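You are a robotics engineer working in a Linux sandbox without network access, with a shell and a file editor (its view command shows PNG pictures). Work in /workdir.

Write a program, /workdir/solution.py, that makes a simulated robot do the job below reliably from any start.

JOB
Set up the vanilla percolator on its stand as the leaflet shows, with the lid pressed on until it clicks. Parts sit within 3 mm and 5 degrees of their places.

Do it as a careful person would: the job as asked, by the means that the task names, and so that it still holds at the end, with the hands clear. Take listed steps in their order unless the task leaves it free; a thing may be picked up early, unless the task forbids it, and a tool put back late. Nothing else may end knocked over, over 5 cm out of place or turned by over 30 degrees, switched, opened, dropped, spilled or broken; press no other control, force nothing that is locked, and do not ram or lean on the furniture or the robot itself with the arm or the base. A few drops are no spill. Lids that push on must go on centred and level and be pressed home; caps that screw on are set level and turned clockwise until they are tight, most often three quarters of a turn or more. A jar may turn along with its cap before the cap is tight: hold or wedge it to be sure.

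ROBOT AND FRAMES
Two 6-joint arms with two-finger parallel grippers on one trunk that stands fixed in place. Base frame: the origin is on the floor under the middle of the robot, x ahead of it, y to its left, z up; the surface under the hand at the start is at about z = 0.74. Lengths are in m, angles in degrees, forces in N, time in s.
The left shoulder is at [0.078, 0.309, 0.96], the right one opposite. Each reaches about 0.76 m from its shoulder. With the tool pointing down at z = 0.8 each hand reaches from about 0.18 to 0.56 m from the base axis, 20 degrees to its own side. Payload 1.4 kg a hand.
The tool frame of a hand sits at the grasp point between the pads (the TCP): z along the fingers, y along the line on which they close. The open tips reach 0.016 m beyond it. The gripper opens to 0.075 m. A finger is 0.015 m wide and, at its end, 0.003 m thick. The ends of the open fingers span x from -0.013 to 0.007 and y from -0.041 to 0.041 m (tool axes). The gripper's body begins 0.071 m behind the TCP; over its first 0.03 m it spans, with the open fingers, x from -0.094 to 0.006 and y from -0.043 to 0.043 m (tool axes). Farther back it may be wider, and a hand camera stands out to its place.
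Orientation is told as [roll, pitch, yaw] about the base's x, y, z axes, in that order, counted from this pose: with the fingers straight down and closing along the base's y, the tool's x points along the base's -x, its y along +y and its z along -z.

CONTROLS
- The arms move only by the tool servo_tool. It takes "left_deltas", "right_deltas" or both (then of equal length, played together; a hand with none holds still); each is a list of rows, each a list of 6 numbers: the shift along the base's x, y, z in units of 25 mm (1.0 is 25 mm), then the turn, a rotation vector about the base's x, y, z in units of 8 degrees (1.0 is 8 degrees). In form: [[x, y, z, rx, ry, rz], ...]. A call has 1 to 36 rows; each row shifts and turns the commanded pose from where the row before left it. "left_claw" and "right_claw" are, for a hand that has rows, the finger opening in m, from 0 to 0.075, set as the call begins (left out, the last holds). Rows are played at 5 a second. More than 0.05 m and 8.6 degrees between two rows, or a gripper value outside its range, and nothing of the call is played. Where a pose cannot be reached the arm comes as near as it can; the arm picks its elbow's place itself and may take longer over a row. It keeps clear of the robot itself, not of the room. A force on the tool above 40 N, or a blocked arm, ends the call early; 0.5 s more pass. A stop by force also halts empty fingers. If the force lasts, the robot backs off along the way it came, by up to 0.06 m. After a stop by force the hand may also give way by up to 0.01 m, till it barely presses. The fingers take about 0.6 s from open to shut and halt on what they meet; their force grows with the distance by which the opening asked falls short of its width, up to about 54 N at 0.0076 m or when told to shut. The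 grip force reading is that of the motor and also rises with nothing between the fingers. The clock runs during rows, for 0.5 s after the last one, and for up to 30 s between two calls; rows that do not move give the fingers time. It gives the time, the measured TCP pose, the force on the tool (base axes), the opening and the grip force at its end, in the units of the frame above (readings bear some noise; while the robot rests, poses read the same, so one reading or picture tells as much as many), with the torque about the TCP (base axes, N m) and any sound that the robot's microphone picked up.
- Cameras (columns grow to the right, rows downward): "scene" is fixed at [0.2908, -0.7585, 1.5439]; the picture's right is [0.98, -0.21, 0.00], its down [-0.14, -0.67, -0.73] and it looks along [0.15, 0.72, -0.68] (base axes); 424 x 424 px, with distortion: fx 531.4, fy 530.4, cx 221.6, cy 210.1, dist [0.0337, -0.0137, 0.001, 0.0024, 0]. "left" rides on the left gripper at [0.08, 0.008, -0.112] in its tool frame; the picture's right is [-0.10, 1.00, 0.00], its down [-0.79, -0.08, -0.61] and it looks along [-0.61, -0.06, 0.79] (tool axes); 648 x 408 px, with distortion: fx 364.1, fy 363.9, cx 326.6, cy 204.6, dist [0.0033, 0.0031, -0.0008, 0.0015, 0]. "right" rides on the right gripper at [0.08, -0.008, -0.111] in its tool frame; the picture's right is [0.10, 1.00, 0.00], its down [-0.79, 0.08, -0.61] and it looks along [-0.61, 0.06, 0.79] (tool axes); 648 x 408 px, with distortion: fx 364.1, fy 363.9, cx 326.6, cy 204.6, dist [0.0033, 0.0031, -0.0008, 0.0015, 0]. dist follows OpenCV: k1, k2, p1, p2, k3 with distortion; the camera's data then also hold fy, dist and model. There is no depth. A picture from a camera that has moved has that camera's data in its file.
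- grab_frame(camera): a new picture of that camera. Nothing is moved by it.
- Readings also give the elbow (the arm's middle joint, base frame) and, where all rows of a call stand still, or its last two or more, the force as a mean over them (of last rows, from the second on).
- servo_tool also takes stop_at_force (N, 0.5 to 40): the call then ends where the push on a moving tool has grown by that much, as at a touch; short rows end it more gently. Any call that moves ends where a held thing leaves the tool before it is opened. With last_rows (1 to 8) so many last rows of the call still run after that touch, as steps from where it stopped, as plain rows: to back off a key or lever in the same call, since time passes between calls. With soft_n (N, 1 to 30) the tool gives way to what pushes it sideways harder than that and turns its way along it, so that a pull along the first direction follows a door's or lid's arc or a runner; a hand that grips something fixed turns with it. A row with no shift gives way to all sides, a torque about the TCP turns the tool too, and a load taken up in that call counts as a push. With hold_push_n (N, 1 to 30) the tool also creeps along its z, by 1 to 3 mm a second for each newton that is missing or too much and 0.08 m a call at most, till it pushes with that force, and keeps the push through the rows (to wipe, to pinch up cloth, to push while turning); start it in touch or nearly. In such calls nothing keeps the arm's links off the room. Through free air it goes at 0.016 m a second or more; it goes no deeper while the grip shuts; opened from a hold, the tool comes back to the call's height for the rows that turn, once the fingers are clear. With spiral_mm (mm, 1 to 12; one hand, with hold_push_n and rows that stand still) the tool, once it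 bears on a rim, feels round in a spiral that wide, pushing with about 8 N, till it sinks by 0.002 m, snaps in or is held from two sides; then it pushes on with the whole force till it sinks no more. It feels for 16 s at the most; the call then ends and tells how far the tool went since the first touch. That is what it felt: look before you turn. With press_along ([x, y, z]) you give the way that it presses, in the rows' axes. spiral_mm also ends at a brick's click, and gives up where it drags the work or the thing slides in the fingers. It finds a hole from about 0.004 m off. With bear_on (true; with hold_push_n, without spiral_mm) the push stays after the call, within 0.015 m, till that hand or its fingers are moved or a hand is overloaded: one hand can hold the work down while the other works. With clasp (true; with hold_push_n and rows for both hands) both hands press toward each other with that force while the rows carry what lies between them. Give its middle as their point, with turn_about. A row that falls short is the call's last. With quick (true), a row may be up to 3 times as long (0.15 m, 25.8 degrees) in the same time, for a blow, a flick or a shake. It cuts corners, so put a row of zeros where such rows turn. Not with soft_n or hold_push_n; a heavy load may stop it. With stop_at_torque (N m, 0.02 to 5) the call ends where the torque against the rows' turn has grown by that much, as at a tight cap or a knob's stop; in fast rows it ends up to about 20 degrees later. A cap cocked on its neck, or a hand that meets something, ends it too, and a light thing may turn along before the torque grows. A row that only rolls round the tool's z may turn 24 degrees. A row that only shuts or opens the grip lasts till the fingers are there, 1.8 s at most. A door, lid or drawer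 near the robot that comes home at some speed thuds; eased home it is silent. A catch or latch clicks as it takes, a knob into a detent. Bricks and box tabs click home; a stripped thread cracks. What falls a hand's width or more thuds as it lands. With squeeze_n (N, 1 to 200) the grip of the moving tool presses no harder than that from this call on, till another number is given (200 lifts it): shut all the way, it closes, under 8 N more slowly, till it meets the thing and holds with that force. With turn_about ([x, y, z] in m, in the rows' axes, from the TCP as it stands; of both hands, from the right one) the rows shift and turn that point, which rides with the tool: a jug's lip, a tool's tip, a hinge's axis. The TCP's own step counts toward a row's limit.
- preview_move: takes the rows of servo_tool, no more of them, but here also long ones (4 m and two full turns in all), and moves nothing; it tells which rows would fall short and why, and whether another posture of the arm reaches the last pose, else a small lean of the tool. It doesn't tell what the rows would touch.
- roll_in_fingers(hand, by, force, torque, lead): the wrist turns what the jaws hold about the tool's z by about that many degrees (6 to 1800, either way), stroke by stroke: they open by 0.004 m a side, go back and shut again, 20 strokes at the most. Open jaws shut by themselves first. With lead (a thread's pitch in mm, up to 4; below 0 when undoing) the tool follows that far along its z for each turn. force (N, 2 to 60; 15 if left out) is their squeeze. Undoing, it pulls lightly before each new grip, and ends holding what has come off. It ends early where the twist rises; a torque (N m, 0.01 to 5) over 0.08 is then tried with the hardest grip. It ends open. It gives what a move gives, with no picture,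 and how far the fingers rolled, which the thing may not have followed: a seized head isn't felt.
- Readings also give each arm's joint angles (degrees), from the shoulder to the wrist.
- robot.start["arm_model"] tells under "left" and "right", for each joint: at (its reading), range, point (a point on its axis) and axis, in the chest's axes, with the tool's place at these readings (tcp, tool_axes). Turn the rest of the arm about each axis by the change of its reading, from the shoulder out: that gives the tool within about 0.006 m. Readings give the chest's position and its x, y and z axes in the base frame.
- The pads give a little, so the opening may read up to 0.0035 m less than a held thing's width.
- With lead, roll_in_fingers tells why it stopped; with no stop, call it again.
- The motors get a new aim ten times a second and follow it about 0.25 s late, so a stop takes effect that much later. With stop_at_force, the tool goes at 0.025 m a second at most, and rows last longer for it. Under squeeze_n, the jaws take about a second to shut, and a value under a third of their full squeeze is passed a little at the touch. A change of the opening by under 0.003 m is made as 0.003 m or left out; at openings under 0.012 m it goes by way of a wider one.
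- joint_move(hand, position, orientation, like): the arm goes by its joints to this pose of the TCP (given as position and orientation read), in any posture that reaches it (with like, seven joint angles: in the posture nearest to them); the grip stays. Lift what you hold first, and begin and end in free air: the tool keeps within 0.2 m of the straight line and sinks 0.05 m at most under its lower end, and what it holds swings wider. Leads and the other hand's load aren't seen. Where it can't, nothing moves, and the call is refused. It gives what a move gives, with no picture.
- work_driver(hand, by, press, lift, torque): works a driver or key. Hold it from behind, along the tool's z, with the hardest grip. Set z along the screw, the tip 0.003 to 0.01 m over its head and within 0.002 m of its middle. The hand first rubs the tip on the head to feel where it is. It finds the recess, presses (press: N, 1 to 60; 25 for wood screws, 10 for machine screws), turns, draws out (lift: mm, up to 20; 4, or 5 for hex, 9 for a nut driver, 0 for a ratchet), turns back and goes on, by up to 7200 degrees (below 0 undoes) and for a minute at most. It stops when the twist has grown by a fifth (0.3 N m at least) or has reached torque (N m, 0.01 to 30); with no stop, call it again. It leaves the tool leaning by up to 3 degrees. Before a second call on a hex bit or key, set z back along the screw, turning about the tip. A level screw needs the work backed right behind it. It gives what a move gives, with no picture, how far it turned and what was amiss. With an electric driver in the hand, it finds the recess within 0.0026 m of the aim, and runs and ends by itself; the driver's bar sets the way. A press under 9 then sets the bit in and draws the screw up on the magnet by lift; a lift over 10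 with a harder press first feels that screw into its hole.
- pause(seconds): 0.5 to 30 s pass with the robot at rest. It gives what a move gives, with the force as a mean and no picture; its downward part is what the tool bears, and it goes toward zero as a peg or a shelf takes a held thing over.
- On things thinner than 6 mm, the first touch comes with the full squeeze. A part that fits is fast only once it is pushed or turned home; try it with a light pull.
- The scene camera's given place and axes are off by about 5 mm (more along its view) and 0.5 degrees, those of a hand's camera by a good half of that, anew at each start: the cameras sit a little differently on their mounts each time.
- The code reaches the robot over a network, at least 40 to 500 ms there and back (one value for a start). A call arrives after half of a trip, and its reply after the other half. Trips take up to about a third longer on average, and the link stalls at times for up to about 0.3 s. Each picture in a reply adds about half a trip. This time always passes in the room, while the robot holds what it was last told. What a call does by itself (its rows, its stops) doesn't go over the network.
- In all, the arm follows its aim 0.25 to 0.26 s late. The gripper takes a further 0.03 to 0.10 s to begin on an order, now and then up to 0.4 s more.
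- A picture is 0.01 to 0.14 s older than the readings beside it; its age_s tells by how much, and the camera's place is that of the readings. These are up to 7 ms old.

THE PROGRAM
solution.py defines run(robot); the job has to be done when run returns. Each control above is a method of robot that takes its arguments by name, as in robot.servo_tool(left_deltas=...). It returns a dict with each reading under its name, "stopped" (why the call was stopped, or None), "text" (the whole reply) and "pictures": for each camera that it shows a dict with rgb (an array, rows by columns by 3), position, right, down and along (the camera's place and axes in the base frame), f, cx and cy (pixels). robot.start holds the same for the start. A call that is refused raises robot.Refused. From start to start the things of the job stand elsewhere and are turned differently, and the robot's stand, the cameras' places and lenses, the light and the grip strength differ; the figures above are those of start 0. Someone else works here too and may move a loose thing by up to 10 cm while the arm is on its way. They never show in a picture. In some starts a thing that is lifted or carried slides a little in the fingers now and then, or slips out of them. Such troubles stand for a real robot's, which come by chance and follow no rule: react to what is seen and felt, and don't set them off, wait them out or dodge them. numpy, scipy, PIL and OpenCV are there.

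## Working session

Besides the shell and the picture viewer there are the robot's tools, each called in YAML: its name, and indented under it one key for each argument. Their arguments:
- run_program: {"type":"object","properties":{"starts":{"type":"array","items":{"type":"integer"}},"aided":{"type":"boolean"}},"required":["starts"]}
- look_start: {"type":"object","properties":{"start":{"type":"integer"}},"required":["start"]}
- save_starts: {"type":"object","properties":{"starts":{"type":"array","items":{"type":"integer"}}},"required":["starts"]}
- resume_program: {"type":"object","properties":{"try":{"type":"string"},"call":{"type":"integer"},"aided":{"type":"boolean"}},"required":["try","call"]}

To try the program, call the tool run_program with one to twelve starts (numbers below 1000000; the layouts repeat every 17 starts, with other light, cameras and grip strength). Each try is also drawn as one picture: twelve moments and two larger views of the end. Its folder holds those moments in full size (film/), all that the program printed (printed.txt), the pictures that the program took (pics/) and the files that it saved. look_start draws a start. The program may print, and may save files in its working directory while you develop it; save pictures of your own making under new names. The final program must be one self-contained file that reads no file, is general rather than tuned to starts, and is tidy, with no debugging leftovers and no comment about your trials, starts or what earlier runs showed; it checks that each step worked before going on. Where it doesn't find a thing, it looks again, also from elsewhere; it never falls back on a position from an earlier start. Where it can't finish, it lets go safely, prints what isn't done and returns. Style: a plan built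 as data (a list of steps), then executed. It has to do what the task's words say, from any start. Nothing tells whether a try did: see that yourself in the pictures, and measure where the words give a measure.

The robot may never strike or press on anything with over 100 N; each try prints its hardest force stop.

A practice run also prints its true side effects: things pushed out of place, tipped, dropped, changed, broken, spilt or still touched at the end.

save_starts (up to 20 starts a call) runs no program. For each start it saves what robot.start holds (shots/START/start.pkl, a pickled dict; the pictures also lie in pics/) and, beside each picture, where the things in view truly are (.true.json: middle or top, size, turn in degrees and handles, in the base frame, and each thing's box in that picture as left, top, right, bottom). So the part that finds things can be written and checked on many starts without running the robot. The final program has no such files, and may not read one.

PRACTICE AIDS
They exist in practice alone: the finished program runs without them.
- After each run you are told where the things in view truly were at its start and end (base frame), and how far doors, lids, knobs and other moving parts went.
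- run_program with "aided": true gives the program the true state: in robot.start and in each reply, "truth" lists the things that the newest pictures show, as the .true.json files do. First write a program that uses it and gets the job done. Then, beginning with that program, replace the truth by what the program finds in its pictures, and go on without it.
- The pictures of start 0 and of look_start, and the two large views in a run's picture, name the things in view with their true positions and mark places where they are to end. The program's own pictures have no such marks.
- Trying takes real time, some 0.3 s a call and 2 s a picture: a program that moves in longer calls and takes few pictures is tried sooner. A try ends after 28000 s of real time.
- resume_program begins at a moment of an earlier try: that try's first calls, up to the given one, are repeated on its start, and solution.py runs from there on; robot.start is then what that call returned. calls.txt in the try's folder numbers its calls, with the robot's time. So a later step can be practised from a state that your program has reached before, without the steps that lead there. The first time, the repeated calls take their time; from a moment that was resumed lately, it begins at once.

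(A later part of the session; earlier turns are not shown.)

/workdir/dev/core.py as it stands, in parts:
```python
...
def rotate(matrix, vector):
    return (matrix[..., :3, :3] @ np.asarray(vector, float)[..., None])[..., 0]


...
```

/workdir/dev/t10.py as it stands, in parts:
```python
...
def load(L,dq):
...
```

```bash
cd /workdir; md5sum solution.py; ls runs | tail -14; ls runs/046_start269; ls runs/046_start269/film; tail -5 runs/046_start269/calls.txt; for s in 264 266 269; do echo == $s; cat runs/046_start$s/printed.txt; done
```

```text
dd840db5290b101355019303837aa377  solution.py
044_start252
045_start220
046_start260
046_start261
046_start262
046_start263
046_start264
046_start265
046_start266
046_start267
046_start268
046_start269
046_start270
046_start271
calls.txt
film
film.png
pics
printed.txt
solution.py
00_0s.png
01_31s.png
02_89s.png
03_115s.png
04_147s.png
05_224s.png
06_282s.png
07_388s.png
08_483s.png
09_601s.png
10_829s.png
11_901s.png
427 886.7 s grab_frame
428 892.6 s servo_tool
429 896.2 s servo_tool
430 896.6 s grab_frame
431 900.4 s servo_tool
== 264
Trying to stand the beaker in the ring: the beaker has been moved.
Trying to slide the basket over the stem: the basket slipped out of the fingers.
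The percolator is set up.
== 266
Trying to put the bridge plate on the pins: the plate slipped out of the fingers.
The percolator is set up.
== 269
Trying to slide the basket over the stem: the basket does not sit right.
The percolator is set up.
```

View /workdir/runs/046_start269/film.png

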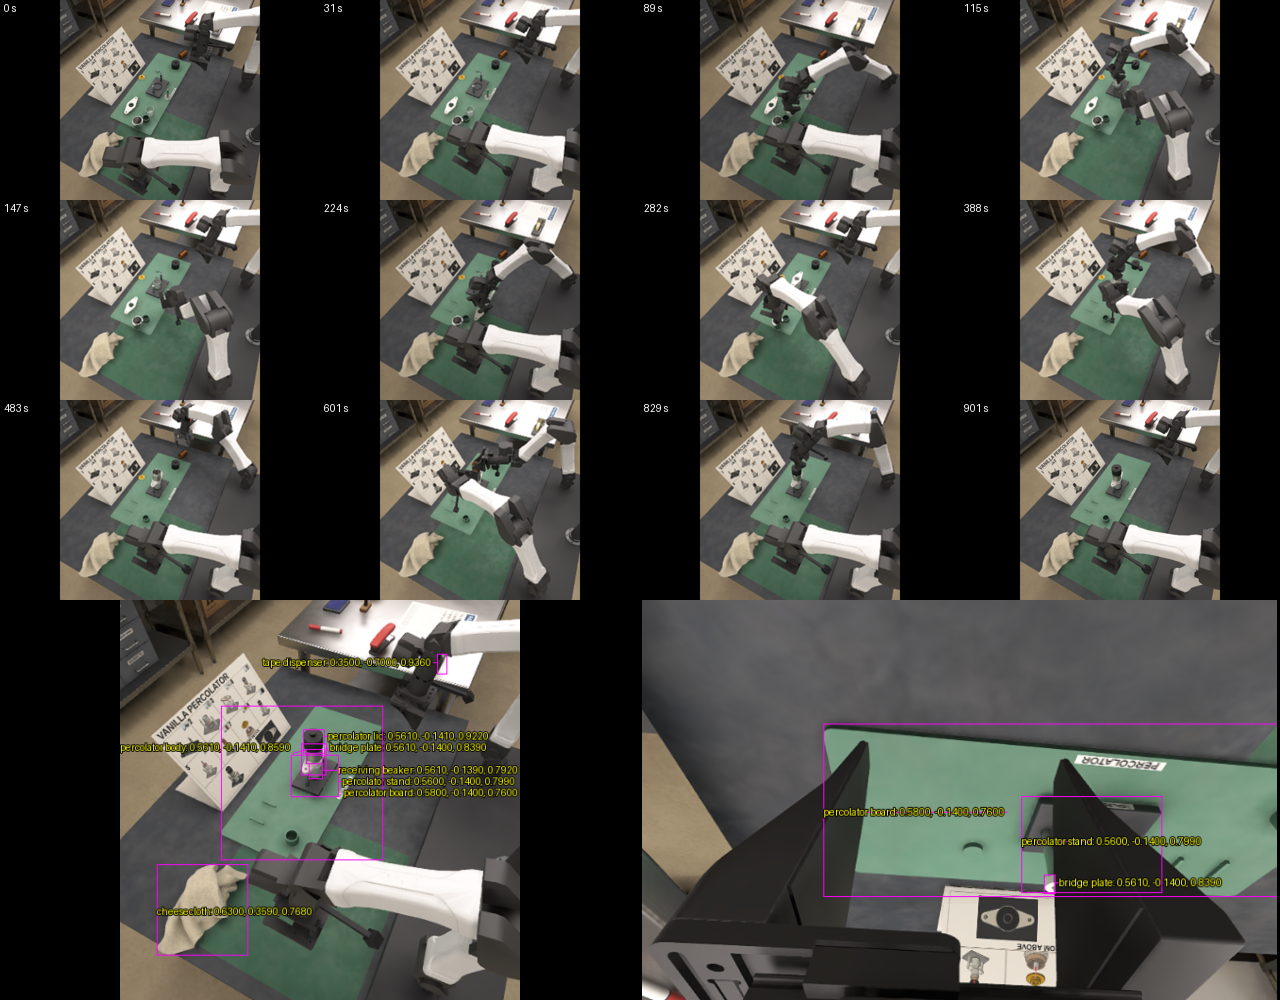

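```bash
cd /workdir; ls runs/046_start260/pics | head -20; ls runs/046_start260/pics | wc -l; ls runs/046_start260/pics | tail -40; head -c 900 runs/046_start260/pics/$(ls runs/046_start260/pics | grep json | tail -1); echo; grep -n "^def \|^class " solution.py | tail -70
```

```text
000_left.json
000_left.png
000_right.json
000_right.png
000_scene.json
000_scene.png
004_right.json
004_right.png
006_right.json
006_right.png
009_right.json
009_right.png
011_right.json
011_right.png
014_right.json
014_right.png
016_right.json
016_right.png
020_left.json
020_left.png
182
269_left.json
269_left.png
270_right.json
270_right.png
276_left.json
276_left.png
277_right.json
277_right.png
285_left.json
285_left.png
286_right.json
286_right.png
289_right.json
289_right.png
292_right.json
292_right.png
295_right.json
295_right.png
299_right.json
299_right.png
305_right.json
305_right.png
306_left.json
306_left.png
315_right.json
315_right.png
316_left.json
316_left.png
326_right.json
326_right.png
327_left.json
327_left.png
343_left.json
343_left.png
346_right.json
346_right.png
349_left.json
349_left.png
353_right.json
353_right.png
{"position": [0.333, -0.1355, 1.0039], "right": [-0.6162, 0.7853, -0.0591], "down": [0.1361, 0.1801, 0.9742], "along": [0.7757, 0.5923, -0.2179], "f": 364.1, "cx": 326.6, "cy": 204.6, "fy": 363.9, "dist": [0.0033, 0.0031, -0.0008, 0.0015, 0], "model": "radial", "age_s": 0.028}
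1090:def sight_fingers(views, openings, nominal):
1116:class Trouble(Exception):
1120:class Impasse(Exception):
1125:class Hold:
1133:def other(side):
1137:def tool_pose(position, tilt, heading):
1146:def stride(poses):
1152:class Cell:
1496:def look_at(cell, side, point, distance, elevation, **options):
1508:def sides_near(cell, point):
1512:def bearing(view, point):
1516:def track(name, pose, doubt, views, wider=None, guesses=(), enough=0.55):
1538:def convincing(fit):
1542:def recall(cell, name, views):
1552:def least_turned(pose):
1557:def identify(cell, views, thorough):
1575:def look_round(cell, point, views, count):
1585:def survey(cell, lookouts, varied):
1598:def search(cell):
1618:def refit(name, pose, views, shift=2.0, angle=3.0):
1623:def misleading(cell, name, view):
1630:def review(cell, view):
1642:def sight_rest(cell, name, views):
1659:def sight_load(cell, side, views):
1673:def check_ends(cell):
1696:class Seat:
1716:class Grip:
1750:class Move:
1760:def seat_of(cell, name):
1767:def in_seat(cell, name):
1778:def grasps(name):
1801:def spins_of(name):
1805:def wide(width):
1810:def loose(width):
1815:def backed(tools, distance):
1819:def reach_cost(cell, side, tools, rise):
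1835:def best_stance(cell, side, name, tools, costs, opening):
1853:class Stances:
1874:def seat_stances(cell, name):
1880:def best_move(start, end, limit=COST_LIMIT):
1900:def elbow_room(cell, name, pose):
1908:def free_rests(cell, name, pose, tilts=None):
1927:def best_relay(cell, start, end):
1942:def best_drag(cell):
1963:def best_release(cell, side, pose, seat):
1982:def preview(cell, side, name, tool):
1994:def take(cell, move):
2033:def post_observer(cell, side, name, pose):
2047:class Descent:
2178:def set_down(cell, side, wish=None):
2193:def empty_hands(cell):
2199:def present_stances(cell, name):
2206:def drag_disc(cell, side, tool, pull):
2231:def relay(cell, start, end):
2243:def neighbours(cell, point):
2249:def make_room(cell, name):
2265:def fetch(cell, name):
2294:def clicked(sounds):
2298:def pressing_stance(cell):
2310:def push(cell, side, direction):
2338:def make_way(cell):
2350:def install(cell, name):
2367:def views_of_stack(cell):
2375:def lid_home(cell):
2386:def press_lid(cell):
2406:def inspect(cell):
2415:def withdraw(cell):
2426:class Step:
2445:def execute(cell, plan):
2464:def run(robot):
```

run_program:
  starts: [272,273,274,275,276,277,278,279,280,281,282,283]
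  aided: false

```text
start 272: the program ran to its end; ended at 598 s after 299 calls; force stops 0; side effects: none; picture: runs/047_start272/film.png
truly, at the start (base frame, m): receiving beaker middle [0.451, 0.122, 0.776], turned 178.0 degrees; bridge plate middle [0.59, 0.16, 0.76], turned -90.0 degrees; percolator body middle [0.41, 0.236, 0.793], turned 57.0 degrees; stemmed sieve middle [0.363, -0.121, 0.784], turned 8.0 degrees; vanilla basket middle [0.445, -0.334, 0.78], turned 131.0 degrees; spreader disc middle [0.641, 0.0, 0.754], turned 124.0 degrees; percolator lid middle [0.542, -0.32, 0.776], turned 77.0 degrees; tape dispenser middle [0.3, -0.6, 0.936], turned 90.0 degrees; cheesecloth middle [0.58, 0.459, 0.768], its own corners [[0.564, 0.44, 0.749], [0.523, 0.351, 0.744], [0.556, 0.523, 0.77], [0.62, 0.607, 0.741]], 21% lying open; packing slip middle [0.37, -0.87, 0.9], turned 90.0 degrees
truly, at the end (base frame, m): receiving beaker middle [0.51, -0.04, 0.792], turned 140.0 degrees; bridge plate middle [0.51, -0.04, 0.839], turned -90.0 degrees; percolator body middle [0.511, -0.041, 0.859], turned 29.0 degrees; percolator lid middle [0.511, -0.041, 0.922], turned 110.0 degrees; stapler middle [0.51, -0.61, 0.916], turned 80.0 degrees; stapler arm middle [0.51, -0.609, 0.941], turned to -0.0 degrees (shut 0.0, open 9.0); cheesecloth middle [0.58, 0.459, 0.768], its own corners [[0.564, 0.44, 0.749], [0.523, 0.351, 0.744], [0.556, 0.523, 0.77], [0.62, 0.607, 0.741]], 21% lying open; percolator stand middle [0.51, -0.04, 0.799], turned -90.0 degrees; percolator board middle [0.53, -0.04, 0.76], turned -90.0 degrees
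truly, parts that move: stapler arm turns from 0 (shut) to 9 (open) degrees: -0 at the start, -0 to -0 on the way, -0 at the end
The percolator is set up.

start 273: the program ran to its end; ended at 740 s after 355 calls; force stops 0; side effects: none; picture: runs/047_start273/film.png
truly, at the start (base frame, m): receiving beaker middle [0.434, 0.072, 0.776], turned -51.0 degrees; bridge plate middle [0.59, 0.11, 0.76], turned -90.0 degrees; percolator body middle [0.414, 0.275, 0.767], turned -14.0 degrees; stemmed sieve middle [0.534, -0.263, 0.789], turned 32.0 degrees; vanilla basket middle [0.493, -0.375, 0.78], turned 95.0 degrees; spreader disc middle [0.607, -0.066, 0.754], turned -31.0 degrees; percolator lid middle [0.647, -0.414, 0.774], turned 72.0 degrees; percolator stand middle [0.51, -0.09, 0.799], turned -90.0 degrees; cheesecloth middle [0.58, 0.409, 0.768], its own corners [[0.564, 0.39, 0.749], [0.523, 0.301, 0.744], [0.556, 0.473, 0.77], [0.62, 0.557, 0.741]], 21% lying open; percolator board middle [0.53, -0.09, 0.76], turned -90.0 degrees; tape dispenser middle [0.3, -0.65, 0.936], turned 90.0 degrees; stapler middle [0.51, -0.66, 0.916], turned 80.0 degrees; stapler arm middle [0.51, -0.659, 0.941], turned to -0.0 degrees (shut 0.0, open 9.0)
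truly, at the end (base frame, m): receiving beaker middle [0.509, -0.09, 0.792], turned -33.0 degrees; bridge plate middle [0.51, -0.09, 0.839], turned -90.0 degrees; percolator body middle [0.51, -0.091, 0.859], turned 171.0 degrees; percolator lid middle [0.51, -0.091, 0.922], turned 120.0 degrees; cheesecloth middle [0.58, 0.409, 0.768], its own corners [[0.564, 0.39, 0.749], [0.523, 0.301, 0.744], [0.556, 0.473, 0.77], [0.62, 0.557, 0.741]], 21% lying open; percolator stand middle [0.51, -0.09, 0.799], turned -90.0 degrees; stapler middle [0.51, -0.66, 0.916], turned 80.0 degrees; stapler arm middle [0.51, -0.659, 0.941], turned to -0.0 degrees (shut 0.0, open 9.0); percolator board middle [0.53, -0.09, 0.76], turned -90.0 degrees
truly, parts that move: stapler arm turns from 0 (shut) to 9 (open) degrees: -0 at the start, -0 to -0 on the way, -0 at the end
Trying to stand the beaker in the ring: the beaker slipped out of the fingers.
Trying to put the bridge plate on the pins: the plate slipped out of the fingers.
Trying to lower the sieve into the body: the sieve has been moved.
The percolator is set up.

start 274: the program ran to its end; ended at 549 s after 307 calls; force stops 0; side effects: none; picture: runs/047_start274/film.png
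truly, at the start (base frame, m): receiving beaker middle [0.399, 0.129, 0.776], turned 25.0 degrees; bridge plate middle [0.59, 0.21, 0.76], turned -90.0 degrees; percolator body middle [0.382, 0.243, 0.785], turned 157.0 degrees; stemmed sieve middle [0.401, -0.092, 0.789], turned -166.0 degrees; vanilla basket middle [0.341, -0.283, 0.761], turned 89.0 degrees; spreader disc middle [0.661, 0.121, 0.754], turned -172.0 degrees; percolator lid middle [0.472, -0.262, 0.776], turned -63.0 degrees; percolator stand middle [0.51, 0.01, 0.799], turned -90.0 degrees; percolator board middle [0.53, 0.01, 0.76], turned -90.0 degrees; tape dispenser middle [0.3, -0.55, 0.936], turned 90.0 degrees
truly, at the end (base frame, m): receiving beaker middle [0.511, 0.011, 0.792], turned 34.0 degrees; bridge plate middle [0.511, 0.01, 0.839], turned -90.0 degrees; percolator body middle [0.511, 0.009, 0.859], turned 133.0 degrees; percolator lid middle [0.511, 0.009, 0.922], turned -35.0 degrees; tape dispenser middle [0.3, -0.55, 0.936], turned 90.0 degrees; stapler middle [0.51, -0.56, 0.916], turned 80.0 degrees; stapler arm middle [0.51, -0.559, 0.941], turned to -0.0 degrees (shut 0.0, open 9.0); cheesecloth middle [0.58, 0.509, 0.768], its own corners [[0.564, 0.49, 0.749], [0.523, 0.401, 0.744], [0.556, 0.573, 0.77], [0.62, 0.657, 0.741]], 21% lying open; percolator stand middle [0.51, 0.01, 0.799], turned -90.0 degrees; percolator board middle [0.53, 0.01, 0.76], turned -90.0 degrees
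truly, parts that move: stapler arm turns from 0 (shut) to 9 (open) degrees: -0 at the start, -0 to -0 on the way, -0 at the end
The percolator is set up.

start 275: the program ran to its end; ended at 642 s after 309 calls; force stops 0; side effects: none; picture: runs/047_start275/film.png
truly, at the start (base frame, m): receiving beaker middle [0.375, 0.049, 0.773], turned -174.0 degrees; bridge plate middle [0.59, 0.06, 0.76], turned -90.0 degrees; percolator body middle [0.501, 0.261, 0.767], turned -162.0 degrees; stemmed sieve middle [0.413, -0.282, 0.789], turned 104.0 degrees; vanilla basket middle [0.542, -0.385, 0.78], turned -118.0 degrees; spreader disc middle [0.592, -0.262, 0.76], turned -108.0 degrees; percolator lid middle [0.647, -0.424, 0.776], turned 34.0 degrees; percolator stand middle [0.51, -0.14, 0.799], turned -90.0 degrees; cheesecloth middle [0.581, 0.359, 0.767], its own corners [[0.564, 0.341, 0.749], [0.528, 0.252, 0.741], [0.557, 0.423, 0.77], [0.62, 0.507, 0.741]], 21% lying open; percolator board middle [0.53, -0.14, 0.76], turned -90.0 degrees; tape dispenser middle [0.3, -0.7, 0.936], turned 90.0 degrees; stapler middle [0.51, -0.71, 0.916], turned 80.0 degrees
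truly, at the end (base frame, m): receiving beaker middle [0.511, -0.14, 0.792], turned 133.0 degrees; bridge plate middle [0.51, -0.14, 0.839], turned -90.0 degrees; percolator body middle [0.511, -0.14, 0.859], turned 8.0 degrees; percolator lid middle [0.511, -0.14, 0.922], turned 71.0 degrees; cheesecloth middle [0.581, 0.359, 0.767], its own corners [[0.564, 0.341, 0.749], [0.527, 0.252, 0.741], [0.557, 0.424, 0.769], [0.62, 0.507, 0.741]], 21% lying open; percolator stand middle [0.51, -0.14, 0.799], turned -90.0 degrees; percolator board middle [0.53, -0.14, 0.76], turned -90.0 degrees; tape dispenser middle [0.3, -0.7, 0.936], turned 90.0 degrees; stapler middle [0.51, -0.71, 0.916], turned 80.0 degrees; stapler arm middle [0.51, -0.709, 0.941], turned to -0.0 degrees (shut 0.0, open 9.0)
truly, parts that move: stapler arm turns from 0 (shut) to 9 (open) degrees: -0 at the start, -0 to -0 on the way, -0 at the end
Trying to put the spreader disc on the stem: the fingers missed the disc.
The percolator is set up.

start 276: the program ran to its end; ended at 682 s after 317 calls; force stops 0; side effects: none; picture: runs/047_start276/film.png
truly, at the start (base frame, m): receiving beaker middle [0.397, 0.077, 0.776], turned 32.0 degrees; bridge plate middle [0.59, 0.11, 0.76], turned -90.0 degrees; percolator body middle [0.349, 0.161, 0.767], turned -96.0 degrees; stemmed sieve middle [0.415, -0.184, 0.789], turned 66.0 degrees; vanilla basket middle [0.414, -0.462, 0.762], turned 8.0 degrees; spreader disc middle [0.646, -0.07, 0.754], turned -147.0 degrees; percolator lid middle [0.602, -0.343, 0.776], turned 39.0 degrees; cheesecloth middle [0.58, 0.409, 0.768], its own corners [[0.564, 0.39, 0.749], [0.523, 0.301, 0.744], [0.556, 0.473, 0.77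], [0.62, 0.557, 0.741]], 21% lying open; percolator stand middle [0.51, -0.09, 0.799], turned -90.0 degrees; percolator board middle [0.53, -0.09, 0.76], turned -90.0 degrees; tape dispenser middle [0.3, -0.65, 0.936], turned 90.0 degrees; stapler middle [0.51, -0.66, 0.916], turned 80.0 degrees
truly, at the end (base frame, m): receiving beaker middle [0.51, -0.091, 0.792], turned 19.0 degrees; bridge plate middle [0.511, -0.09, 0.839], turned -90.0 degrees; percolator body middle [0.511, -0.089, 0.859], turned 134.0 degrees; percolator lid middle [0.511, -0.089, 0.922], turned 59.0 degrees; tape dispenser middle [0.3, -0.65, 0.936], turned 90.0 degrees; cheesecloth middle [0.58, 0.409, 0.768], its own corners [[0.564, 0.39, 0.749], [0.523, 0.301, 0.744], [0.556, 0.473, 0.77], [0.62, 0.557, 0.741]], 21% lying open; percolator stand middle [0.51, -0.09, 0.799], turned -90.0 degrees; stapler middle [0.51, -0.66, 0.916], turned 80.0 degrees; stapler arm middle [0.51, -0.659, 0.941], turned to -0.0 degrees (shut 0.0, open 9.0); percolator board middle [0.53, -0.09, 0.76], turned -90.0 degrees
truly, parts that move: stapler arm turns from 0 (shut) to 9 (open) degrees: -0 at the start, -0 to -0 on the way, -0 at the end
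Trying to slide the basket over the stem: the basket slipped out of the fingers.
The percolator is set up.

start 277: the program ran to its end; ended at 654 s after 352 calls; force stops 0; side effects: none; picture: runs/047_start277/film.png
truly, at the start (base frame, m): receiving beaker middle [0.478, 0.172, 0.776], turned 41.0 degrees; bridge plate middle [0.64, 0.21, 0.76], turned -90.0 degrees; percolator body middle [0.473, 0.284, 0.793], turned -157.0 degrees; stemmed sieve middle [0.457, -0.133, 0.789], turned -42.0 degrees; vanilla basket middle [0.462, -0.263, 0.78], turned 95.0 degrees; spreader disc middle [0.7, 0.021, 0.754], turned 150.0 degrees; percolator lid middle [0.569, -0.295, 0.776], turned -33.0 degrees; tape dispenser middle [0.35, -0.55, 0.936], turned 90.0 degrees; stapler arm middle [0.56, -0.559, 0.941], turned to -0.0 degrees (shut 0.0, open 9.0); packing slip middle [0.42, -0.82, 0.9], turned 90.0 degrees; cheesecloth middle [0.63, 0.509, 0.768], its own corners [[0.614, 0.49, 0.749], [0.573, 0.401, 0.744], [0.606, 0.573, 0.77], [0.67, 0.657, 0.741]], 21% lying open
truly, at the end (base frame, m): receiving beaker middle [0.56, 0.009, 0.792], turned -9.0 degrees; bridge plate middle [0.56, 0.01, 0.839], turned -90.0 degrees; percolator body middle [0.561, 0.009, 0.859], turned 177.0 degrees; percolator lid middle [0.561, 0.009, 0.922], turned 0.0 degrees; tape dispenser middle [0.35, -0.55, 0.936], turned 90.0 degrees; stapler middle [0.56, -0.56, 0.916], turned 80.0 degrees; stapler arm middle [0.56, -0.559, 0.941], turned to -0.0 degrees (shut 0.0, open 9.0); cheesecloth middle [0.63, 0.509, 0.768], its own corners [[0.614, 0.49, 0.749], [0.573, 0.401, 0.744], [0.606, 0.573, 0.77], [0.67, 0.657, 0.741]], 21% lying open
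truly, parts that move: stapler arm turns from 0 (shut) to 9 (open) degrees: -0 at the start, -0 to -0 on the way, -0 at the end
Trying to bring hidden parts forward: the disc has turned in the fingers.
The percolator is set up.

start 278: the program ran to its end; ended at 538 s after 307 calls; force stops 0; side effects: none; picture: runs/047_start278/film.png
truly, at the start (base frame, m): receiving beaker middle [0.484, 0.055, 0.776], turned 87.0 degrees; bridge plate middle [0.59, 0.06, 0.76], turned -90.0 degrees; percolator body middle [0.398, 0.08, 0.793], turned -126.0 degrees; stemmed sieve middle [0.41, -0.261, 0.789], turned 88.0 degrees; vanilla basket middle [0.495, -0.347, 0.78], turned -178.0 degrees; spreader disc middle [0.538, -0.256, 0.754], turned -176.0 degrees; percolator lid middle [0.59, -0.431, 0.776], turned 77.0 degrees; tape dispenser middle [0.3, -0.7, 0.936], turned 90.0 degrees; cheesecloth middle [0.58, 0.359, 0.768], its own corners [[0.564, 0.34, 0.749], [0.523, 0.251, 0.744], [0.556, 0.423, 0.77], [0.62, 0.507, 0.741]], 21% lying open; stapler middle [0.51, -0.71, 0.916], turned 80.0 degrees; stapler arm middle [0.51, -0.709, 0.941], turned to -0.0 degrees (shut 0.0, open 9.0)
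truly, at the end (base frame, m): receiving beaker middle [0.511, -0.14, 0.792], turned 74.0 degrees; bridge plate middle [0.51, -0.14, 0.839], turned -90.0 degrees; percolator body middle [0.511, -0.14, 0.859], turned -155.0 degrees; percolator lid middle [0.511, -0.14, 0.922], turned 113.0 degrees; cheesecloth middle [0.58, 0.359, 0.768], its own corners [[0.564, 0.34, 0.749], [0.523, 0.251, 0.744], [0.556, 0.423, 0.77], [0.62, 0.507, 0.741]], 21% lying open; percolator stand middle [0.51, -0.14, 0.799], turned -90.0 degrees; percolator board middle [0.53, -0.14, 0.76], turned -90.0 degrees; tape dispenser middle [0.3, -0.7, 0.936], turned 90.0 degrees; stapler middle [0.51, -0.71, 0.916], turned 80.0 degrees; stapler arm middle [0.51, -0.709, 0.941], turned to -0.0 degrees (shut 0.0, open 9.0)
truly, parts that move: stapler arm turns from 0 (shut) to 9 (open) degrees: -0 at the start, -0 to -0 on the way, -0 at the end
The percolator is set up.

start 279: the program ran to its end; ended at 523 s after 299 calls; force stops 0; side effects: none; picture: runs/047_start279/film.png
truly, at the start (base frame, m): receiving beaker middle [0.527, 0.291, 0.774], turned -125.0 degrees; bridge plate middle [0.59, 0.16, 0.76], turned -90.0 degrees; percolator body middle [0.437, 0.277, 0.793], turned 16.0 degrees; stemmed sieve middle [0.406, -0.139, 0.789], turned 51.0 degrees; vanilla basket middle [0.425, -0.29, 0.78], turned -141.0 degrees; spreader disc middle [0.625, -0.151, 0.754], turned 86.0 degrees; percolator lid middle [0.538, -0.296, 0.776], turned 81.0 degrees; tape dispenser middle [0.3, -0.6, 0.936], turned 90.0 degrees; stapler arm middle [0.51, -0.609, 0.941], turned to -0.0 degrees (shut 0.0, open 9.0); stapler middle [0.51, -0.61, 0.916], turned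 80.0 degrees; cheesecloth middle [0.58, 0.459, 0.768], its own corners [[0.564, 0.44, 0.749], [0.523, 0.351, 0.744], [0.556, 0.523, 0.77], [0.62, 0.607, 0.741]], 21% lying open
truly, at the end (base frame, m): receiving beaker middle [0.511, -0.04, 0.792], turned 149.0 degrees; bridge plate middle [0.51, -0.04, 0.839], turned -90.0 degrees; percolator body middle [0.511, -0.04, 0.859], turned -8.0 degrees; percolator lid middle [0.511, -0.04, 0.922], turned 110.0 degrees; tape dispenser middle [0.3, -0.6, 0.936], turned 90.0 degrees; stapler middle [0.51, -0.61, 0.916], turned 80.0 degrees; stapler arm middle [0.51, -0.609, 0.941], turned to -0.0 degrees (shut 0.0, open 9.0); cheesecloth middle [0.58, 0.459, 0.768], its own corners [[0.564, 0.44, 0.749], [0.523, 0.351, 0.744], [0.556, 0.523, 0.77], [0.62, 0.607, 0.741]], 21% lying open; percolator stand middle [0.51, -0.04, 0.799], turned -90.0 degrees; percolator board middle [0.53, -0.04, 0.76], turned -90.0 degrees
truly, parts that move: stapler arm turns from 0 (shut) to 9 (open) degrees: -0 at the start, -0 to -0 on the way, -0 at the end
Trying to put the bridge plate on the pins: the plate slipped out of the fingers.
The percolator is set up.

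start 280: the program ran to its end; ended at 561 s after 321 calls; force stops 0; side effects: none; picture: runs/047_start280/film.png
truly, at the start (base frame, m): receiving beaker middle [0.425, 0.294, 0.773], turned 149.0 degrees; bridge plate middle [0.59, 0.16, 0.76], turned -90.0 degrees; percolator body middle [0.484, 0.089, 0.793], turned -114.0 degrees; stemmed sieve middle [0.41, -0.001, 0.789], turned 95.0 degrees; vanilla basket middle [0.401, -0.283, 0.78], turned -138.0 degrees; spreader disc middle [0.55, -0.155, 0.754], turned -80.0 degrees; percolator lid middle [0.544, -0.224, 0.776], turned 89.0 degrees; tape dispenser middle [0.3, -0.6, 0.936], turned 90.0 degrees; stapler arm middle [0.51, -0.609, 0.941], turned to -0.0 degrees (shut 0.0, open 9.0); stapler middle [0.51, -0.61, 0.916], turned 80.0 degrees; cheesecloth middle [0.58, 0.459, 0.768], its own corners [[0.564, 0.44, 0.749], [0.523, 0.351, 0.744], [0.556, 0.523, 0.77], [0.62, 0.607, 0.741]], 21% lying open; packing slip middle [0.37, -0.87, 0.9], turned 90.0 degrees
truly, at the end (base frame, m): receiving beaker middle [0.51, -0.041, 0.792], turned 62.0 degrees; bridge plate middle [0.51, -0.04, 0.839], turned -90.0 degrees; percolator body middle [0.51, -0.04, 0.859], turned -119.0 degrees; percolator lid middle [0.51, -0.04, 0.922], turned 116.0 degrees; tape dispenser middle [0.3, -0.6, 0.936], turned 90.0 degrees; stapler middle [0.51, -0.61, 0.916], turned 80.0 degrees; stapler arm middle [0.51, -0.609, 0.941], turned to -0.0 degrees (shut 0.0, open 9.0); cheesecloth middle [0.58, 0.459, 0.768], its own corners [[0.564, 0.44, 0.749], [0.523, 0.351, 0.744], [0.556, 0.523, 0.77], [0.62, 0.607, 0.741]], 21% lying open; percolator stand middle [0.51, -0.04, 0.799], turned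 -90.0 degrees; percolator board middle [0.53, -0.04, 0.76], turned -90.0 degrees
truly, parts that move: stapler arm turns from 0 (shut) to 9 (open) degrees: -0 at the start, -0 to -0 on the way, -0 at the end
The percolator is set up.

start 281: the program ran to its end; ended at 649 s after 295 calls; force stops 0; side effects: none; picture: runs/047_start281/film.png
truly, at the start (base frame, m): receiving beaker middle [0.482, 0.062, 0.776], turned -166.0 degrees; bridge plate middle [0.59, 0.11, 0.76], turned -90.0 degrees; percolator body middle [0.358, 0.218, 0.785], turned -131.0 degrees; stemmed sieve middle [0.374, -0.087, 0.786], turned -3.0 degrees; vanilla basket middle [0.48, -0.296, 0.78], turned -19.0 degrees; spreader disc middle [0.612, -0.205, 0.754], turned -15.0 degrees; percolator lid middle [0.608, -0.364, 0.776], turned 73.0 degrees; percolator stand middle [0.51, -0.09, 0.799], turned -90.0 degrees; cheesecloth middle [0.58, 0.409, 0.768], its own corners [[0.564, 0.39, 0.749], [0.523, 0.301, 0.744], [0.556, 0.473, 0.77], [0.62, 0.557, 0.741]], 21% lying open; percolator board middle [0.53, -0.09, 0.76], turned -90.0 degrees; tape dispenser middle [0.3, -0.65, 0.936], turned 90.0 degrees
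truly, at the end (base frame, m): receiving beaker middle [0.51, -0.09, 0.792], turned -136.0 degrees; bridge plate middle [0.51, -0.09, 0.839], turned -90.0 degrees; percolator body middle [0.511, -0.089, 0.859], turned 169.0 degrees; percolator lid middle [0.511, -0.089, 0.922], turned 108.0 degrees; tape dispenser middle [0.3, -0.65, 0.936], turned 90.0 degrees; cheesecloth middle [0.58, 0.409, 0.768], its own corners [[0.564, 0.39, 0.749], [0.523, 0.301, 0.744], [0.556, 0.473, 0.77], [0.62, 0.557, 0.741]], 21% lying open; percolator stand middle [0.51, -0.09, 0.799], turned -90.0 degrees; stapler middle [0.51, -0.66, 0.916], turned 80.0 degrees; stapler arm middle [0.51, -0.659, 0.941], turned to -0.0 degrees (shut 0.0, open 9.0); percolator board middle [0.53, -0.09, 0.76], turned -90.0 degrees
truly, parts that move: stapler arm turns from 0 (shut) to 9 (open) degrees: -0 at the start, -0 to -0 on the way, -0 at the end
The percolator is set up.

start 282: the program ran to its end; ended at 546 s after 301 calls; force stops 0; side effects: none; picture: runs/047_start282/film.png
truly, at the start (base frame, m): receiving beaker middle [0.489, 0.046, 0.776], turned -90.0 degrees; bridge plate middle [0.59, 0.06, 0.76], turned -90.0 degrees; percolator body middle [0.426, 0.258, 0.767], turned 167.0 degrees; stemmed sieve middle [0.423, -0.306, 0.789], turned -140.0 degrees; vanilla basket middle [0.413, -0.397, 0.78], turned 80.0 degrees; spreader disc middle [0.621, -0.273, 0.754], turned 71.0 degrees; percolator lid middle [0.618, -0.419, 0.776], turned 123.0 degrees; tape dispenser middle [0.3, -0.7, 0.936], turned 90.0 degrees; cheesecloth middle [0.58, 0.359, 0.768], its own corners [[0.564, 0.34, 0.749], [0.523, 0.251, 0.744], [0.556, 0.423, 0.77],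 [0.62, 0.507, 0.741]], 21% lying open; stapler middle [0.51, -0.71, 0.916], turned 80.0 degrees; stapler arm middle [0.51, -0.709, 0.941], turned to -0.0 degrees (shut 0.0, open 9.0)
truly, at the end (base frame, m): receiving beaker middle [0.51, -0.14, 0.792], turned -130.0 degrees; bridge plate middle [0.511, -0.14, 0.839], turned -90.0 degrees; percolator body middle [0.511, -0.14, 0.859], turned -23.0 degrees; percolator lid middle [0.511, -0.14, 0.922], turned 159.0 degrees; cheesecloth middle [0.58, 0.359, 0.768], its own corners [[0.564, 0.34, 0.749], [0.523, 0.251, 0.744], [0.556, 0.423, 0.77], [0.62, 0.507, 0.741]], 21% lying open; percolator stand middle [0.51, -0.14, 0.799], turned -90.0 degrees; percolator board middle [0.53, -0.14, 0.76], turned -90.0 degrees; tape dispenser middle [0.3, -0.7, 0.936], turned 90.0 degrees; stapler middle [0.51, -0.71, 0.916], turned 80.0 degrees; stapler arm middle [0.51, -0.709, 0.941], turned to -0.0 degrees (shut 0.0, open 9.0)
truly, parts that move: stapler arm turns from 0 (shut) to 9 (open) degrees: -0 at the start, -0 to -0 on the way, -0 at the end
The percolator is set up.

start 283: the program ran to its end; ended at 514 s after 291 calls; force stops 0; side effects: none; picture: runs/047_start283/film.png
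truly, at the start (base frame, m): receiving beaker middle [0.528, 0.245, 0.773], turned 101.0 degrees; bridge plate middle [0.59, 0.11, 0.76], turned -90.0 degrees; percolator body middle [0.407, 0.095, 0.793], turned 179.0 degrees; stemmed sieve middle [0.374, -0.124, 0.786], turned 15.0 degrees; vanilla basket middle [0.413, -0.407, 0.78], turned 41.0 degrees; spreader disc middle [0.637, -0.1, 0.754], turned -178.0 degrees; percolator lid middle [0.6, -0.31, 0.776], turned 2.0 degrees; percolator stand middle [0.51, -0.09, 0.799], turned -90.0 degrees; percolator board middle [0.53, -0.09, 0.76], turned -90.0 degrees; cheesecloth middle [0.58, 0.409, 0.768], its own corners [[0.564, 0.39, 0.749], [0.523, 0.301, 0.744], [0.556, 0.473, 0.77], [0.62, 0.557, 0.741]], 21% lying open; tape dispenser middle [0.3, -0.65, 0.936], turned 90.0 degrees; stapler middle [0.51, -0.66, 0.916], turned 80.0 degrees; stapler arm middle [0.51, -0.659, 0.941], turned to -0.0 degrees (shut 0.0, open 9.0)
truly, at the end (base frame, m): receiving beaker middle [0.51, -0.09, 0.792], turned 18.0 degrees; bridge plate middle [0.51, -0.09, 0.839], turned -90.0 degrees; percolator body middle [0.511, -0.091, 0.859], turned 148.0 degrees; percolator lid middle [0.511, -0.091, 0.922], turned 26.0 degrees; tape dispenser middle [0.3, -0.65, 0.936], turned 90.0 degrees; cheesecloth middle [0.58, 0.409, 0.768], its own corners [[0.564, 0.39, 0.749], [0.523, 0.301, 0.744], [0.556, 0.473, 0.77], [0.62, 0.557, 0.741]], 21% lying open; percolator stand middle [0.51, -0.09, 0.799], turned -90.0 degrees; stapler middle [0.51, -0.66, 0.916], turned 80.0 degrees; stapler arm middle [0.51, -0.659, 0.941], turned to -0.0 degrees (shut 0.0, open 9.0); percolator board middle [0.53, -0.09, 0.76], turned -90.0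 degrees
truly, parts that move: stapler arm turns from 0 (shut) to 9 (open) degrees: -0 at the start, -0 to -0 on the way, -0 at the end
The percolator is set up.
```

```bash
cd /workdir
cat > dev/t60.py <<'EOF'
import glob, json, os, numpy as np, cv2
STAND = {0:(.51,-.04),1:(.51,-.09),2:(.51,.01),3:(.51,-.14),4:(.51,-.09),5:(.56,.01),6:(.51,-.14),7:(.51,-.04),8:(.51,-.04),9:(.51,-.09),10:(.51,-.14),11:(.51,-.09),12:(.51,-.14),13:(.51,-.04),14:(.56,-.14),15:(.51,-.09),16:(.51,-.09)}
def crops(run):
    s = int(run.split('start')[1]); top = np.array([*STAND[s % 17], 0.905])
    out = []
    for j in sorted(glob.glob(run + '/pics/*.json')):
        if 'scene' in j: continue
        c = json.load(open(j)); d = top - np.array(c['position'])
        z = d @ c['along']
        if z < .08: out.append((j, None, None)); continue
        u = c['cx'] + c['f'] * (d @ c['right']) / z; v = c['cy'] + c['f'] * (d @ c['down']) / z
        if not (60 < u < 590 and 40 < v < 370 and z < .33): out.append((j, None, None)); continue
        r = c['f'] * .055 / z
        im = cv2.imread(j[:-5] + '.png')
        M = np.array([[2*r/200, 0, u - r], [0, 2*r/200, v - r]])
        out.append((j, cv2.warpAffine(im, M, (200, 200), flags=cv2.INTER_CUBIC | cv2.WARP_INVERSE_MAP), np.degrees(np.arcsin(-d[2] / np.linalg.norm(d)))))
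    return out
if __name__ == '__main__':
    for run in sorted(glob.glob('runs/046_*') + glob.glob('runs/047_*')):
        print(run[-3:], ' '.join(os.path.basename(j)[:5] + ('' if im is None else '(%d)' % e) for j, im, e in crops(run)[-30:]))
EOF
OMP_NUM_THREADS=1 python3 dev/t60.py | head -4; sed -n 2350,2468p solution.py
```

```text
260 224_r 225_l 234_r 235_l 246_r(15) 247_l 251_l(12) 254_l 257_l 266_l 269_l 270_r(21) 276_l 277_r(21) 285_l(19) 286_r(21) 289_r 292_r 295_r 299_r 305_r 306_l 315_r(23) 316_l 326_r(28) 327_l 343_l(20) 346_r(20) 349_l(20) 353_r(20)
261 218_r 219_l(13) 228_r 229_l(13) 238_r(31) 239_l(13) 242_r(23) 246_r 249_r 253_r 258_r 259_l(21) 263_r(26) 264_l(21) 270_r(25) 271_l(21) 275_r 278_r 280_r 287_r 293_r 294_l(13) 308_r(29) 309_l(13) 314_r(31) 315_l(13) 334_l(20) 338_r(21) 341_l(21) 344_r(21)
262 227_r 228_l(13) 233_r(39) 234_l(13) 246_r(31) 247_l(13) 251_r 253_r 256_r 260_r 264_r(37) 265_l(14) 270_r(31) 271_l(15) 276_r(32) 277_l(15) 281_r 283_r 285_r 291_r 296_r 297_l(14) 303_r(29) 304_l(14) 313_r(32) 314_l(14) 334_l(21) 337_r(20) 341_l(21) 344_r(20)
263 203_r 204_l 212_r 213_l(14) 221_r(30) 222_l(14) 226_r(21) 228_r 231_r 235_r 241_r(43) 242_l(13) 247_r(39) 248_l(13) 257_r(40) 258_l(13) 261_r 263_r 267_r 273_r 276_r 277_l 285_r(30) 286_l 295_r(32) 296_l 318_l(20) 321_r(21) 324_l(20) 328_r(20)
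def install(cell, name):
    """Puts a part in its seat."""
    if not in_seat(cell, name):
        side = cell.holder(name) or fetch(cell, name)
        hold = cell.holds[side]
        hold.tries += 1
        release = best_release(cell, side, frame(origin(seat_of(cell, name))), SEATS[name])
        if not release or hold.tries > 2:
            set_down(cell, side)
            raise Trouble(f"the {name} needs a new grip")
        Descent(cell, side, release, SEATS[name]).run()
        if not in_seat(cell, name):
            raise Trouble(f"the {name} does not sit right")
    if name not in cell.seated:
        cell.seated.append(name)


def views_of_stack(cell):
    point = middle_of("body", cell.places["body"]) + UP * 0.02
    views = [view for side in SIDES if (view := look_at(cell, side, point, 0.3, 25 * DEG))]
    if not views:
        raise Trouble("neither hand gets a view of the percolator")
    return views


def lid_home(cell):
    """Whether the lid has clicked and is seen to be right down, for one that springs back clicks as well."""
    views = views_of_stack(cell)
    for name in ("lid", "plate"):
        sight_rest(cell, name, views)
    if not in_seat(cell, "lid"):
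        cell.unseat("lid")
        raise Trouble("the lid is out of its seat")
    return clicked(cell.sounds) and origin(cell.places["lid"])[2] - origin(cell.places["plate"])[2] < LID_HOME


def press_lid(cell):
    """Presses the lid down till it clicks."""
    if clicked(cell.sounds) and lid_home(cell):
        return
    side, tool, ahead = pressing_stance(cell)
    cell.park(other(side))
    cell.travel(side, shifted(tool, UP * 22 * MM), 28 * MM)
    try:
        for height, across in ((22 * MM, 2.5 * MM), (5 * MM, 1.5 * MM)):
            cell.glide(side, shifted(tool, UP * height), 4 * MM)
            cell.settle(side, shifted(tool, UP * height), across, point=FINGERTIP)
        cell.glide(side, shifted(tool, -UP * 3 * MM), 2 * MM)
        push(cell, side, ahead * math.tan(PRESS_SLANT) - UP)
    finally:
        cell.trims[side] = np.zeros(6)
        cell.glide(side, shifted(tool, UP * 25 * MM), 6 * MM)
    if not lid_home(cell):
        raise Trouble("the lid has not clicked home")


def inspect(cell):
    """Looks at the finished percolator from both sides."""
    views = views_of_stack(cell)
    for name in ("lid", "body", "plate"):
        sight_rest(cell, name, views)
        if not in_seat(cell, name):
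            raise Impasse(f"the {name} is out of its seat")


def withdraw(cell):
    """Leaves nothing in the hands, and takes them clear of everything."""
    for side in SIDES:
        for action in (set_down, Cell.park) if cell.holds[side] else (Cell.park,):
            try:
                action(cell, side)
            except (Trouble, cell.robot.Refused) as trouble:
                print(f"While withdrawing: {trouble}.")


@dataclass(frozen=True)
class Step:
    text: str
    action: Callable
    parts: tuple = ()


PLAN = [Step("find the parts", search),
        Step("bring hidden parts forward", make_way),
        Step("stand the beaker in the ring", install, ("beaker",)),
        Step("put the bridge plate on the pins", install, ("plate",)),
        Step("hang the body in the plate", install, ("body",)),
        Step("lower the sieve into the body", install, ("sieve",)),
        Step("slide the basket over the stem", install, ("basket",)),
        Step("put the spreader disc on the stem", install, ("disc",)),
        Step("put the lid on", install, ("lid",)),
        Step("press the lid till it clicks", press_lid),
        Step("check the percolator", inspect)]


def execute(cell, plan):
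    """Works through the steps, going back to one that has come undone. Returns those that are left."""
    index, failures = 0, Counter()
    while index < len(plan) and failures[index] < ATTEMPTS:
        step = plan[index]
        try:
            search(cell)
            step.action(cell, *step.parts)
            index += 1
        except (Trouble, cell.robot.Refused) as trouble:
            print(f"Trying to {step.text}: {trouble}.")
            failures[index] += 1
            index = next((number for number in range(index) if not set(plan[number].parts) <= set(cell.seated)), index)
        except Impasse as impasse:
            print(f"Giving up: {impasse}.")
            break
    return plan[index:]


def run(robot):
    cell = Cell(robot)
    left = execute(cell, PLAN)
    withdraw(cell)
    print("Not done: " + "; ".join(step.text for step in left) + "." if left else "The percolator is set up.")
```

```bash
cd /workdir; cat > dev/t61.py <<'EOF'
import sys, glob, os, numpy as np, cv2
sys.path.insert(0, 'dev')
from t60 import crops
tiles = []
for run in sorted(glob.glob('runs/046_*') + glob.glob('runs/047_*')):
    c = crops(run)
    # last run of >=3 pictures in a row that do not show the stack: the lid being fetched
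    k = max(i for i in range(len(c) - 2) if all(x[1] is None for x in c[i:i+3]))
    while c[k][1] is None: k -= 1
    pick = max((x for x in c[k-1:k+1] if x[1] is not None), key=lambda x: x[2])
    im = pick[1].copy()
    im = np.clip(255 * (im / 255.) ** .8, 0, 255).astype(np.uint8)
    cv2.putText(im, run[-3:] + ' ' + os.path.basename(pick[0])[:5], (3, 14), 0, .5, (0, 0, 255), 1)
    tiles.append(im)
cv2.imwrite('pics/before_lid.png', np.vstack([np.hstack(tiles[i:i+6]) for i in range(0, 24, 6)]))
EOF
OMP_NUM_THREADS=1 python3 dev/t61.py
```

```text
(no output)
```

View /workdir/pics/before_lid.png

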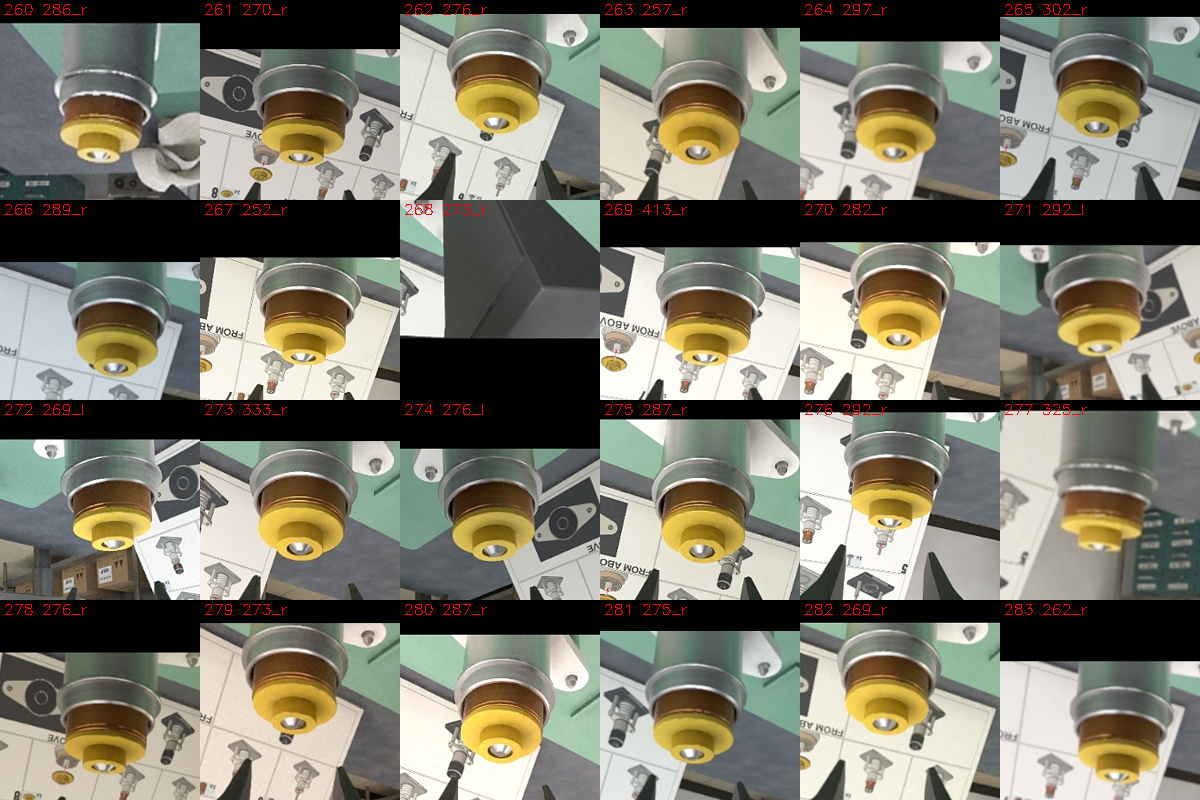

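```bash
cd /workdir; cat > dev/t62.py <<'EOF'
import sys, os, numpy as np, cv2
sys.path.insert(0, 'dev')
from t60 import crops
tiles = []
for j, im, e in [x for x in crops('runs/046_start268') if x[1] is not None][-18:]:
    im = im.copy(); cv2.putText(im, os.path.basename(j)[:5], (3, 14), 0, .5, (0, 0, 255), 1); tiles.append(im)
cv2.imwrite('pics/before_lid_268.png', np.vstack([np.hstack(tiles[i:i+6]) for i in range(0, 18, 6)]))
EOF
OMP_NUM_THREADS=1 python3 dev/t62.py; cmp solution.py runs/047_start283/solution.py && cmp solution.py runs/046_start260/solution.py && echo same; grep -nE "open\(|pickle|imread|imwrite|truth|sys\.path|np\.load|np\.save" solution.py; grep -nE "^(import|from) " solution.py; grep -niE "#.*(start [0-9]|trial|run [0-9]|layout|debug|todo)" solution.py; head -12 solution.py
```

```text
same
1:import math
2:from collections import Counter
3:from collections.abc import Callable
4:from contextlib import contextmanager
5:from dataclasses import dataclass
6:from functools import cache
7:from itertools import product
9:import cv2
10:import numpy as np
11:from scipy.spatial import ConvexHull
12:from scipy.spatial.transform import Rotation
import math
from collections import Counter
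from collections.abc import Callable
from contextlib import contextmanager
from dataclasses import dataclass
from functools import cache
from itertools import product

import cv2
import numpy as np
from scipy.spatial import ConvexHull
from scipy.spatial.transform import Rotation
```

View /workdir/pics/before_lid_268.png

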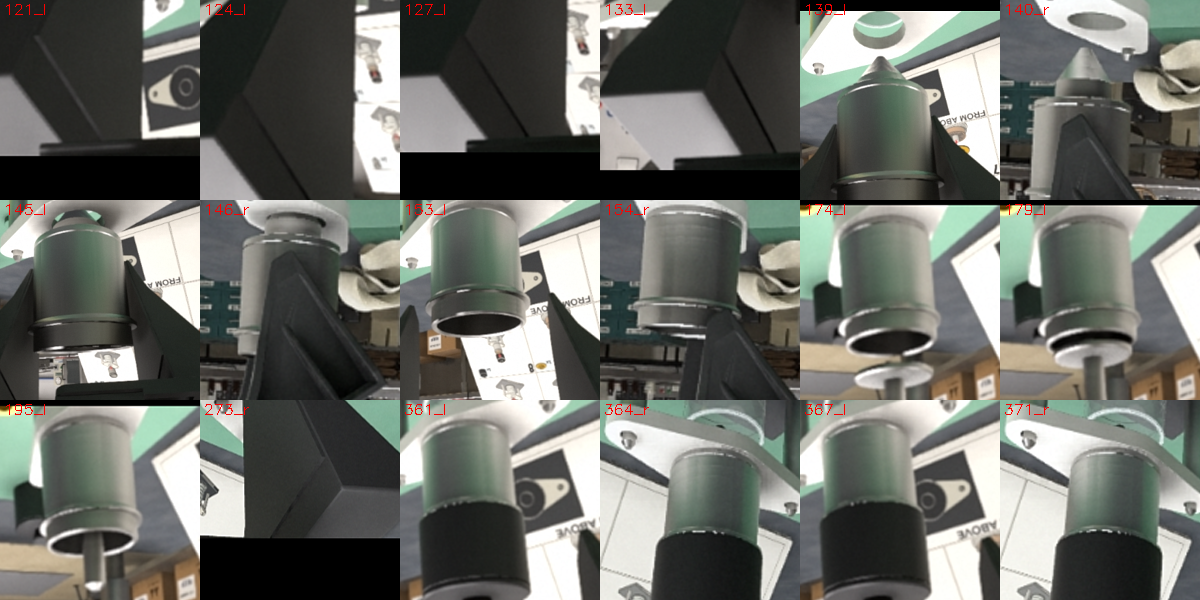

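```bash
cd /workdir; python3 - <<'EOF'
import glob, os, cv2, numpy as np
fs = [f for f in sorted(glob.glob('runs/046_start268/pics/*.png')) if 273 < int(os.path.basename(f)[:3]) < 345][:16]
t = []
for f in fs:
    im = cv2.resize(cv2.rotate(cv2.imread(f), cv2.ROTATE_180), (324, 204), interpolation=cv2.INTER_AREA)
    cv2.putText(im, os.path.basename(f)[:5], (3, 14), 0, .5, (0, 0, 255), 1); t.append(im)
t += [np.zeros_like(t[0])] * (16 - len(t))
cv2.imwrite('pics/disc_268.png', np.vstack([np.hstack(t[i:i+4]) for i in range(0, 16, 4)]))
EOF
```

```text
(no output)
```

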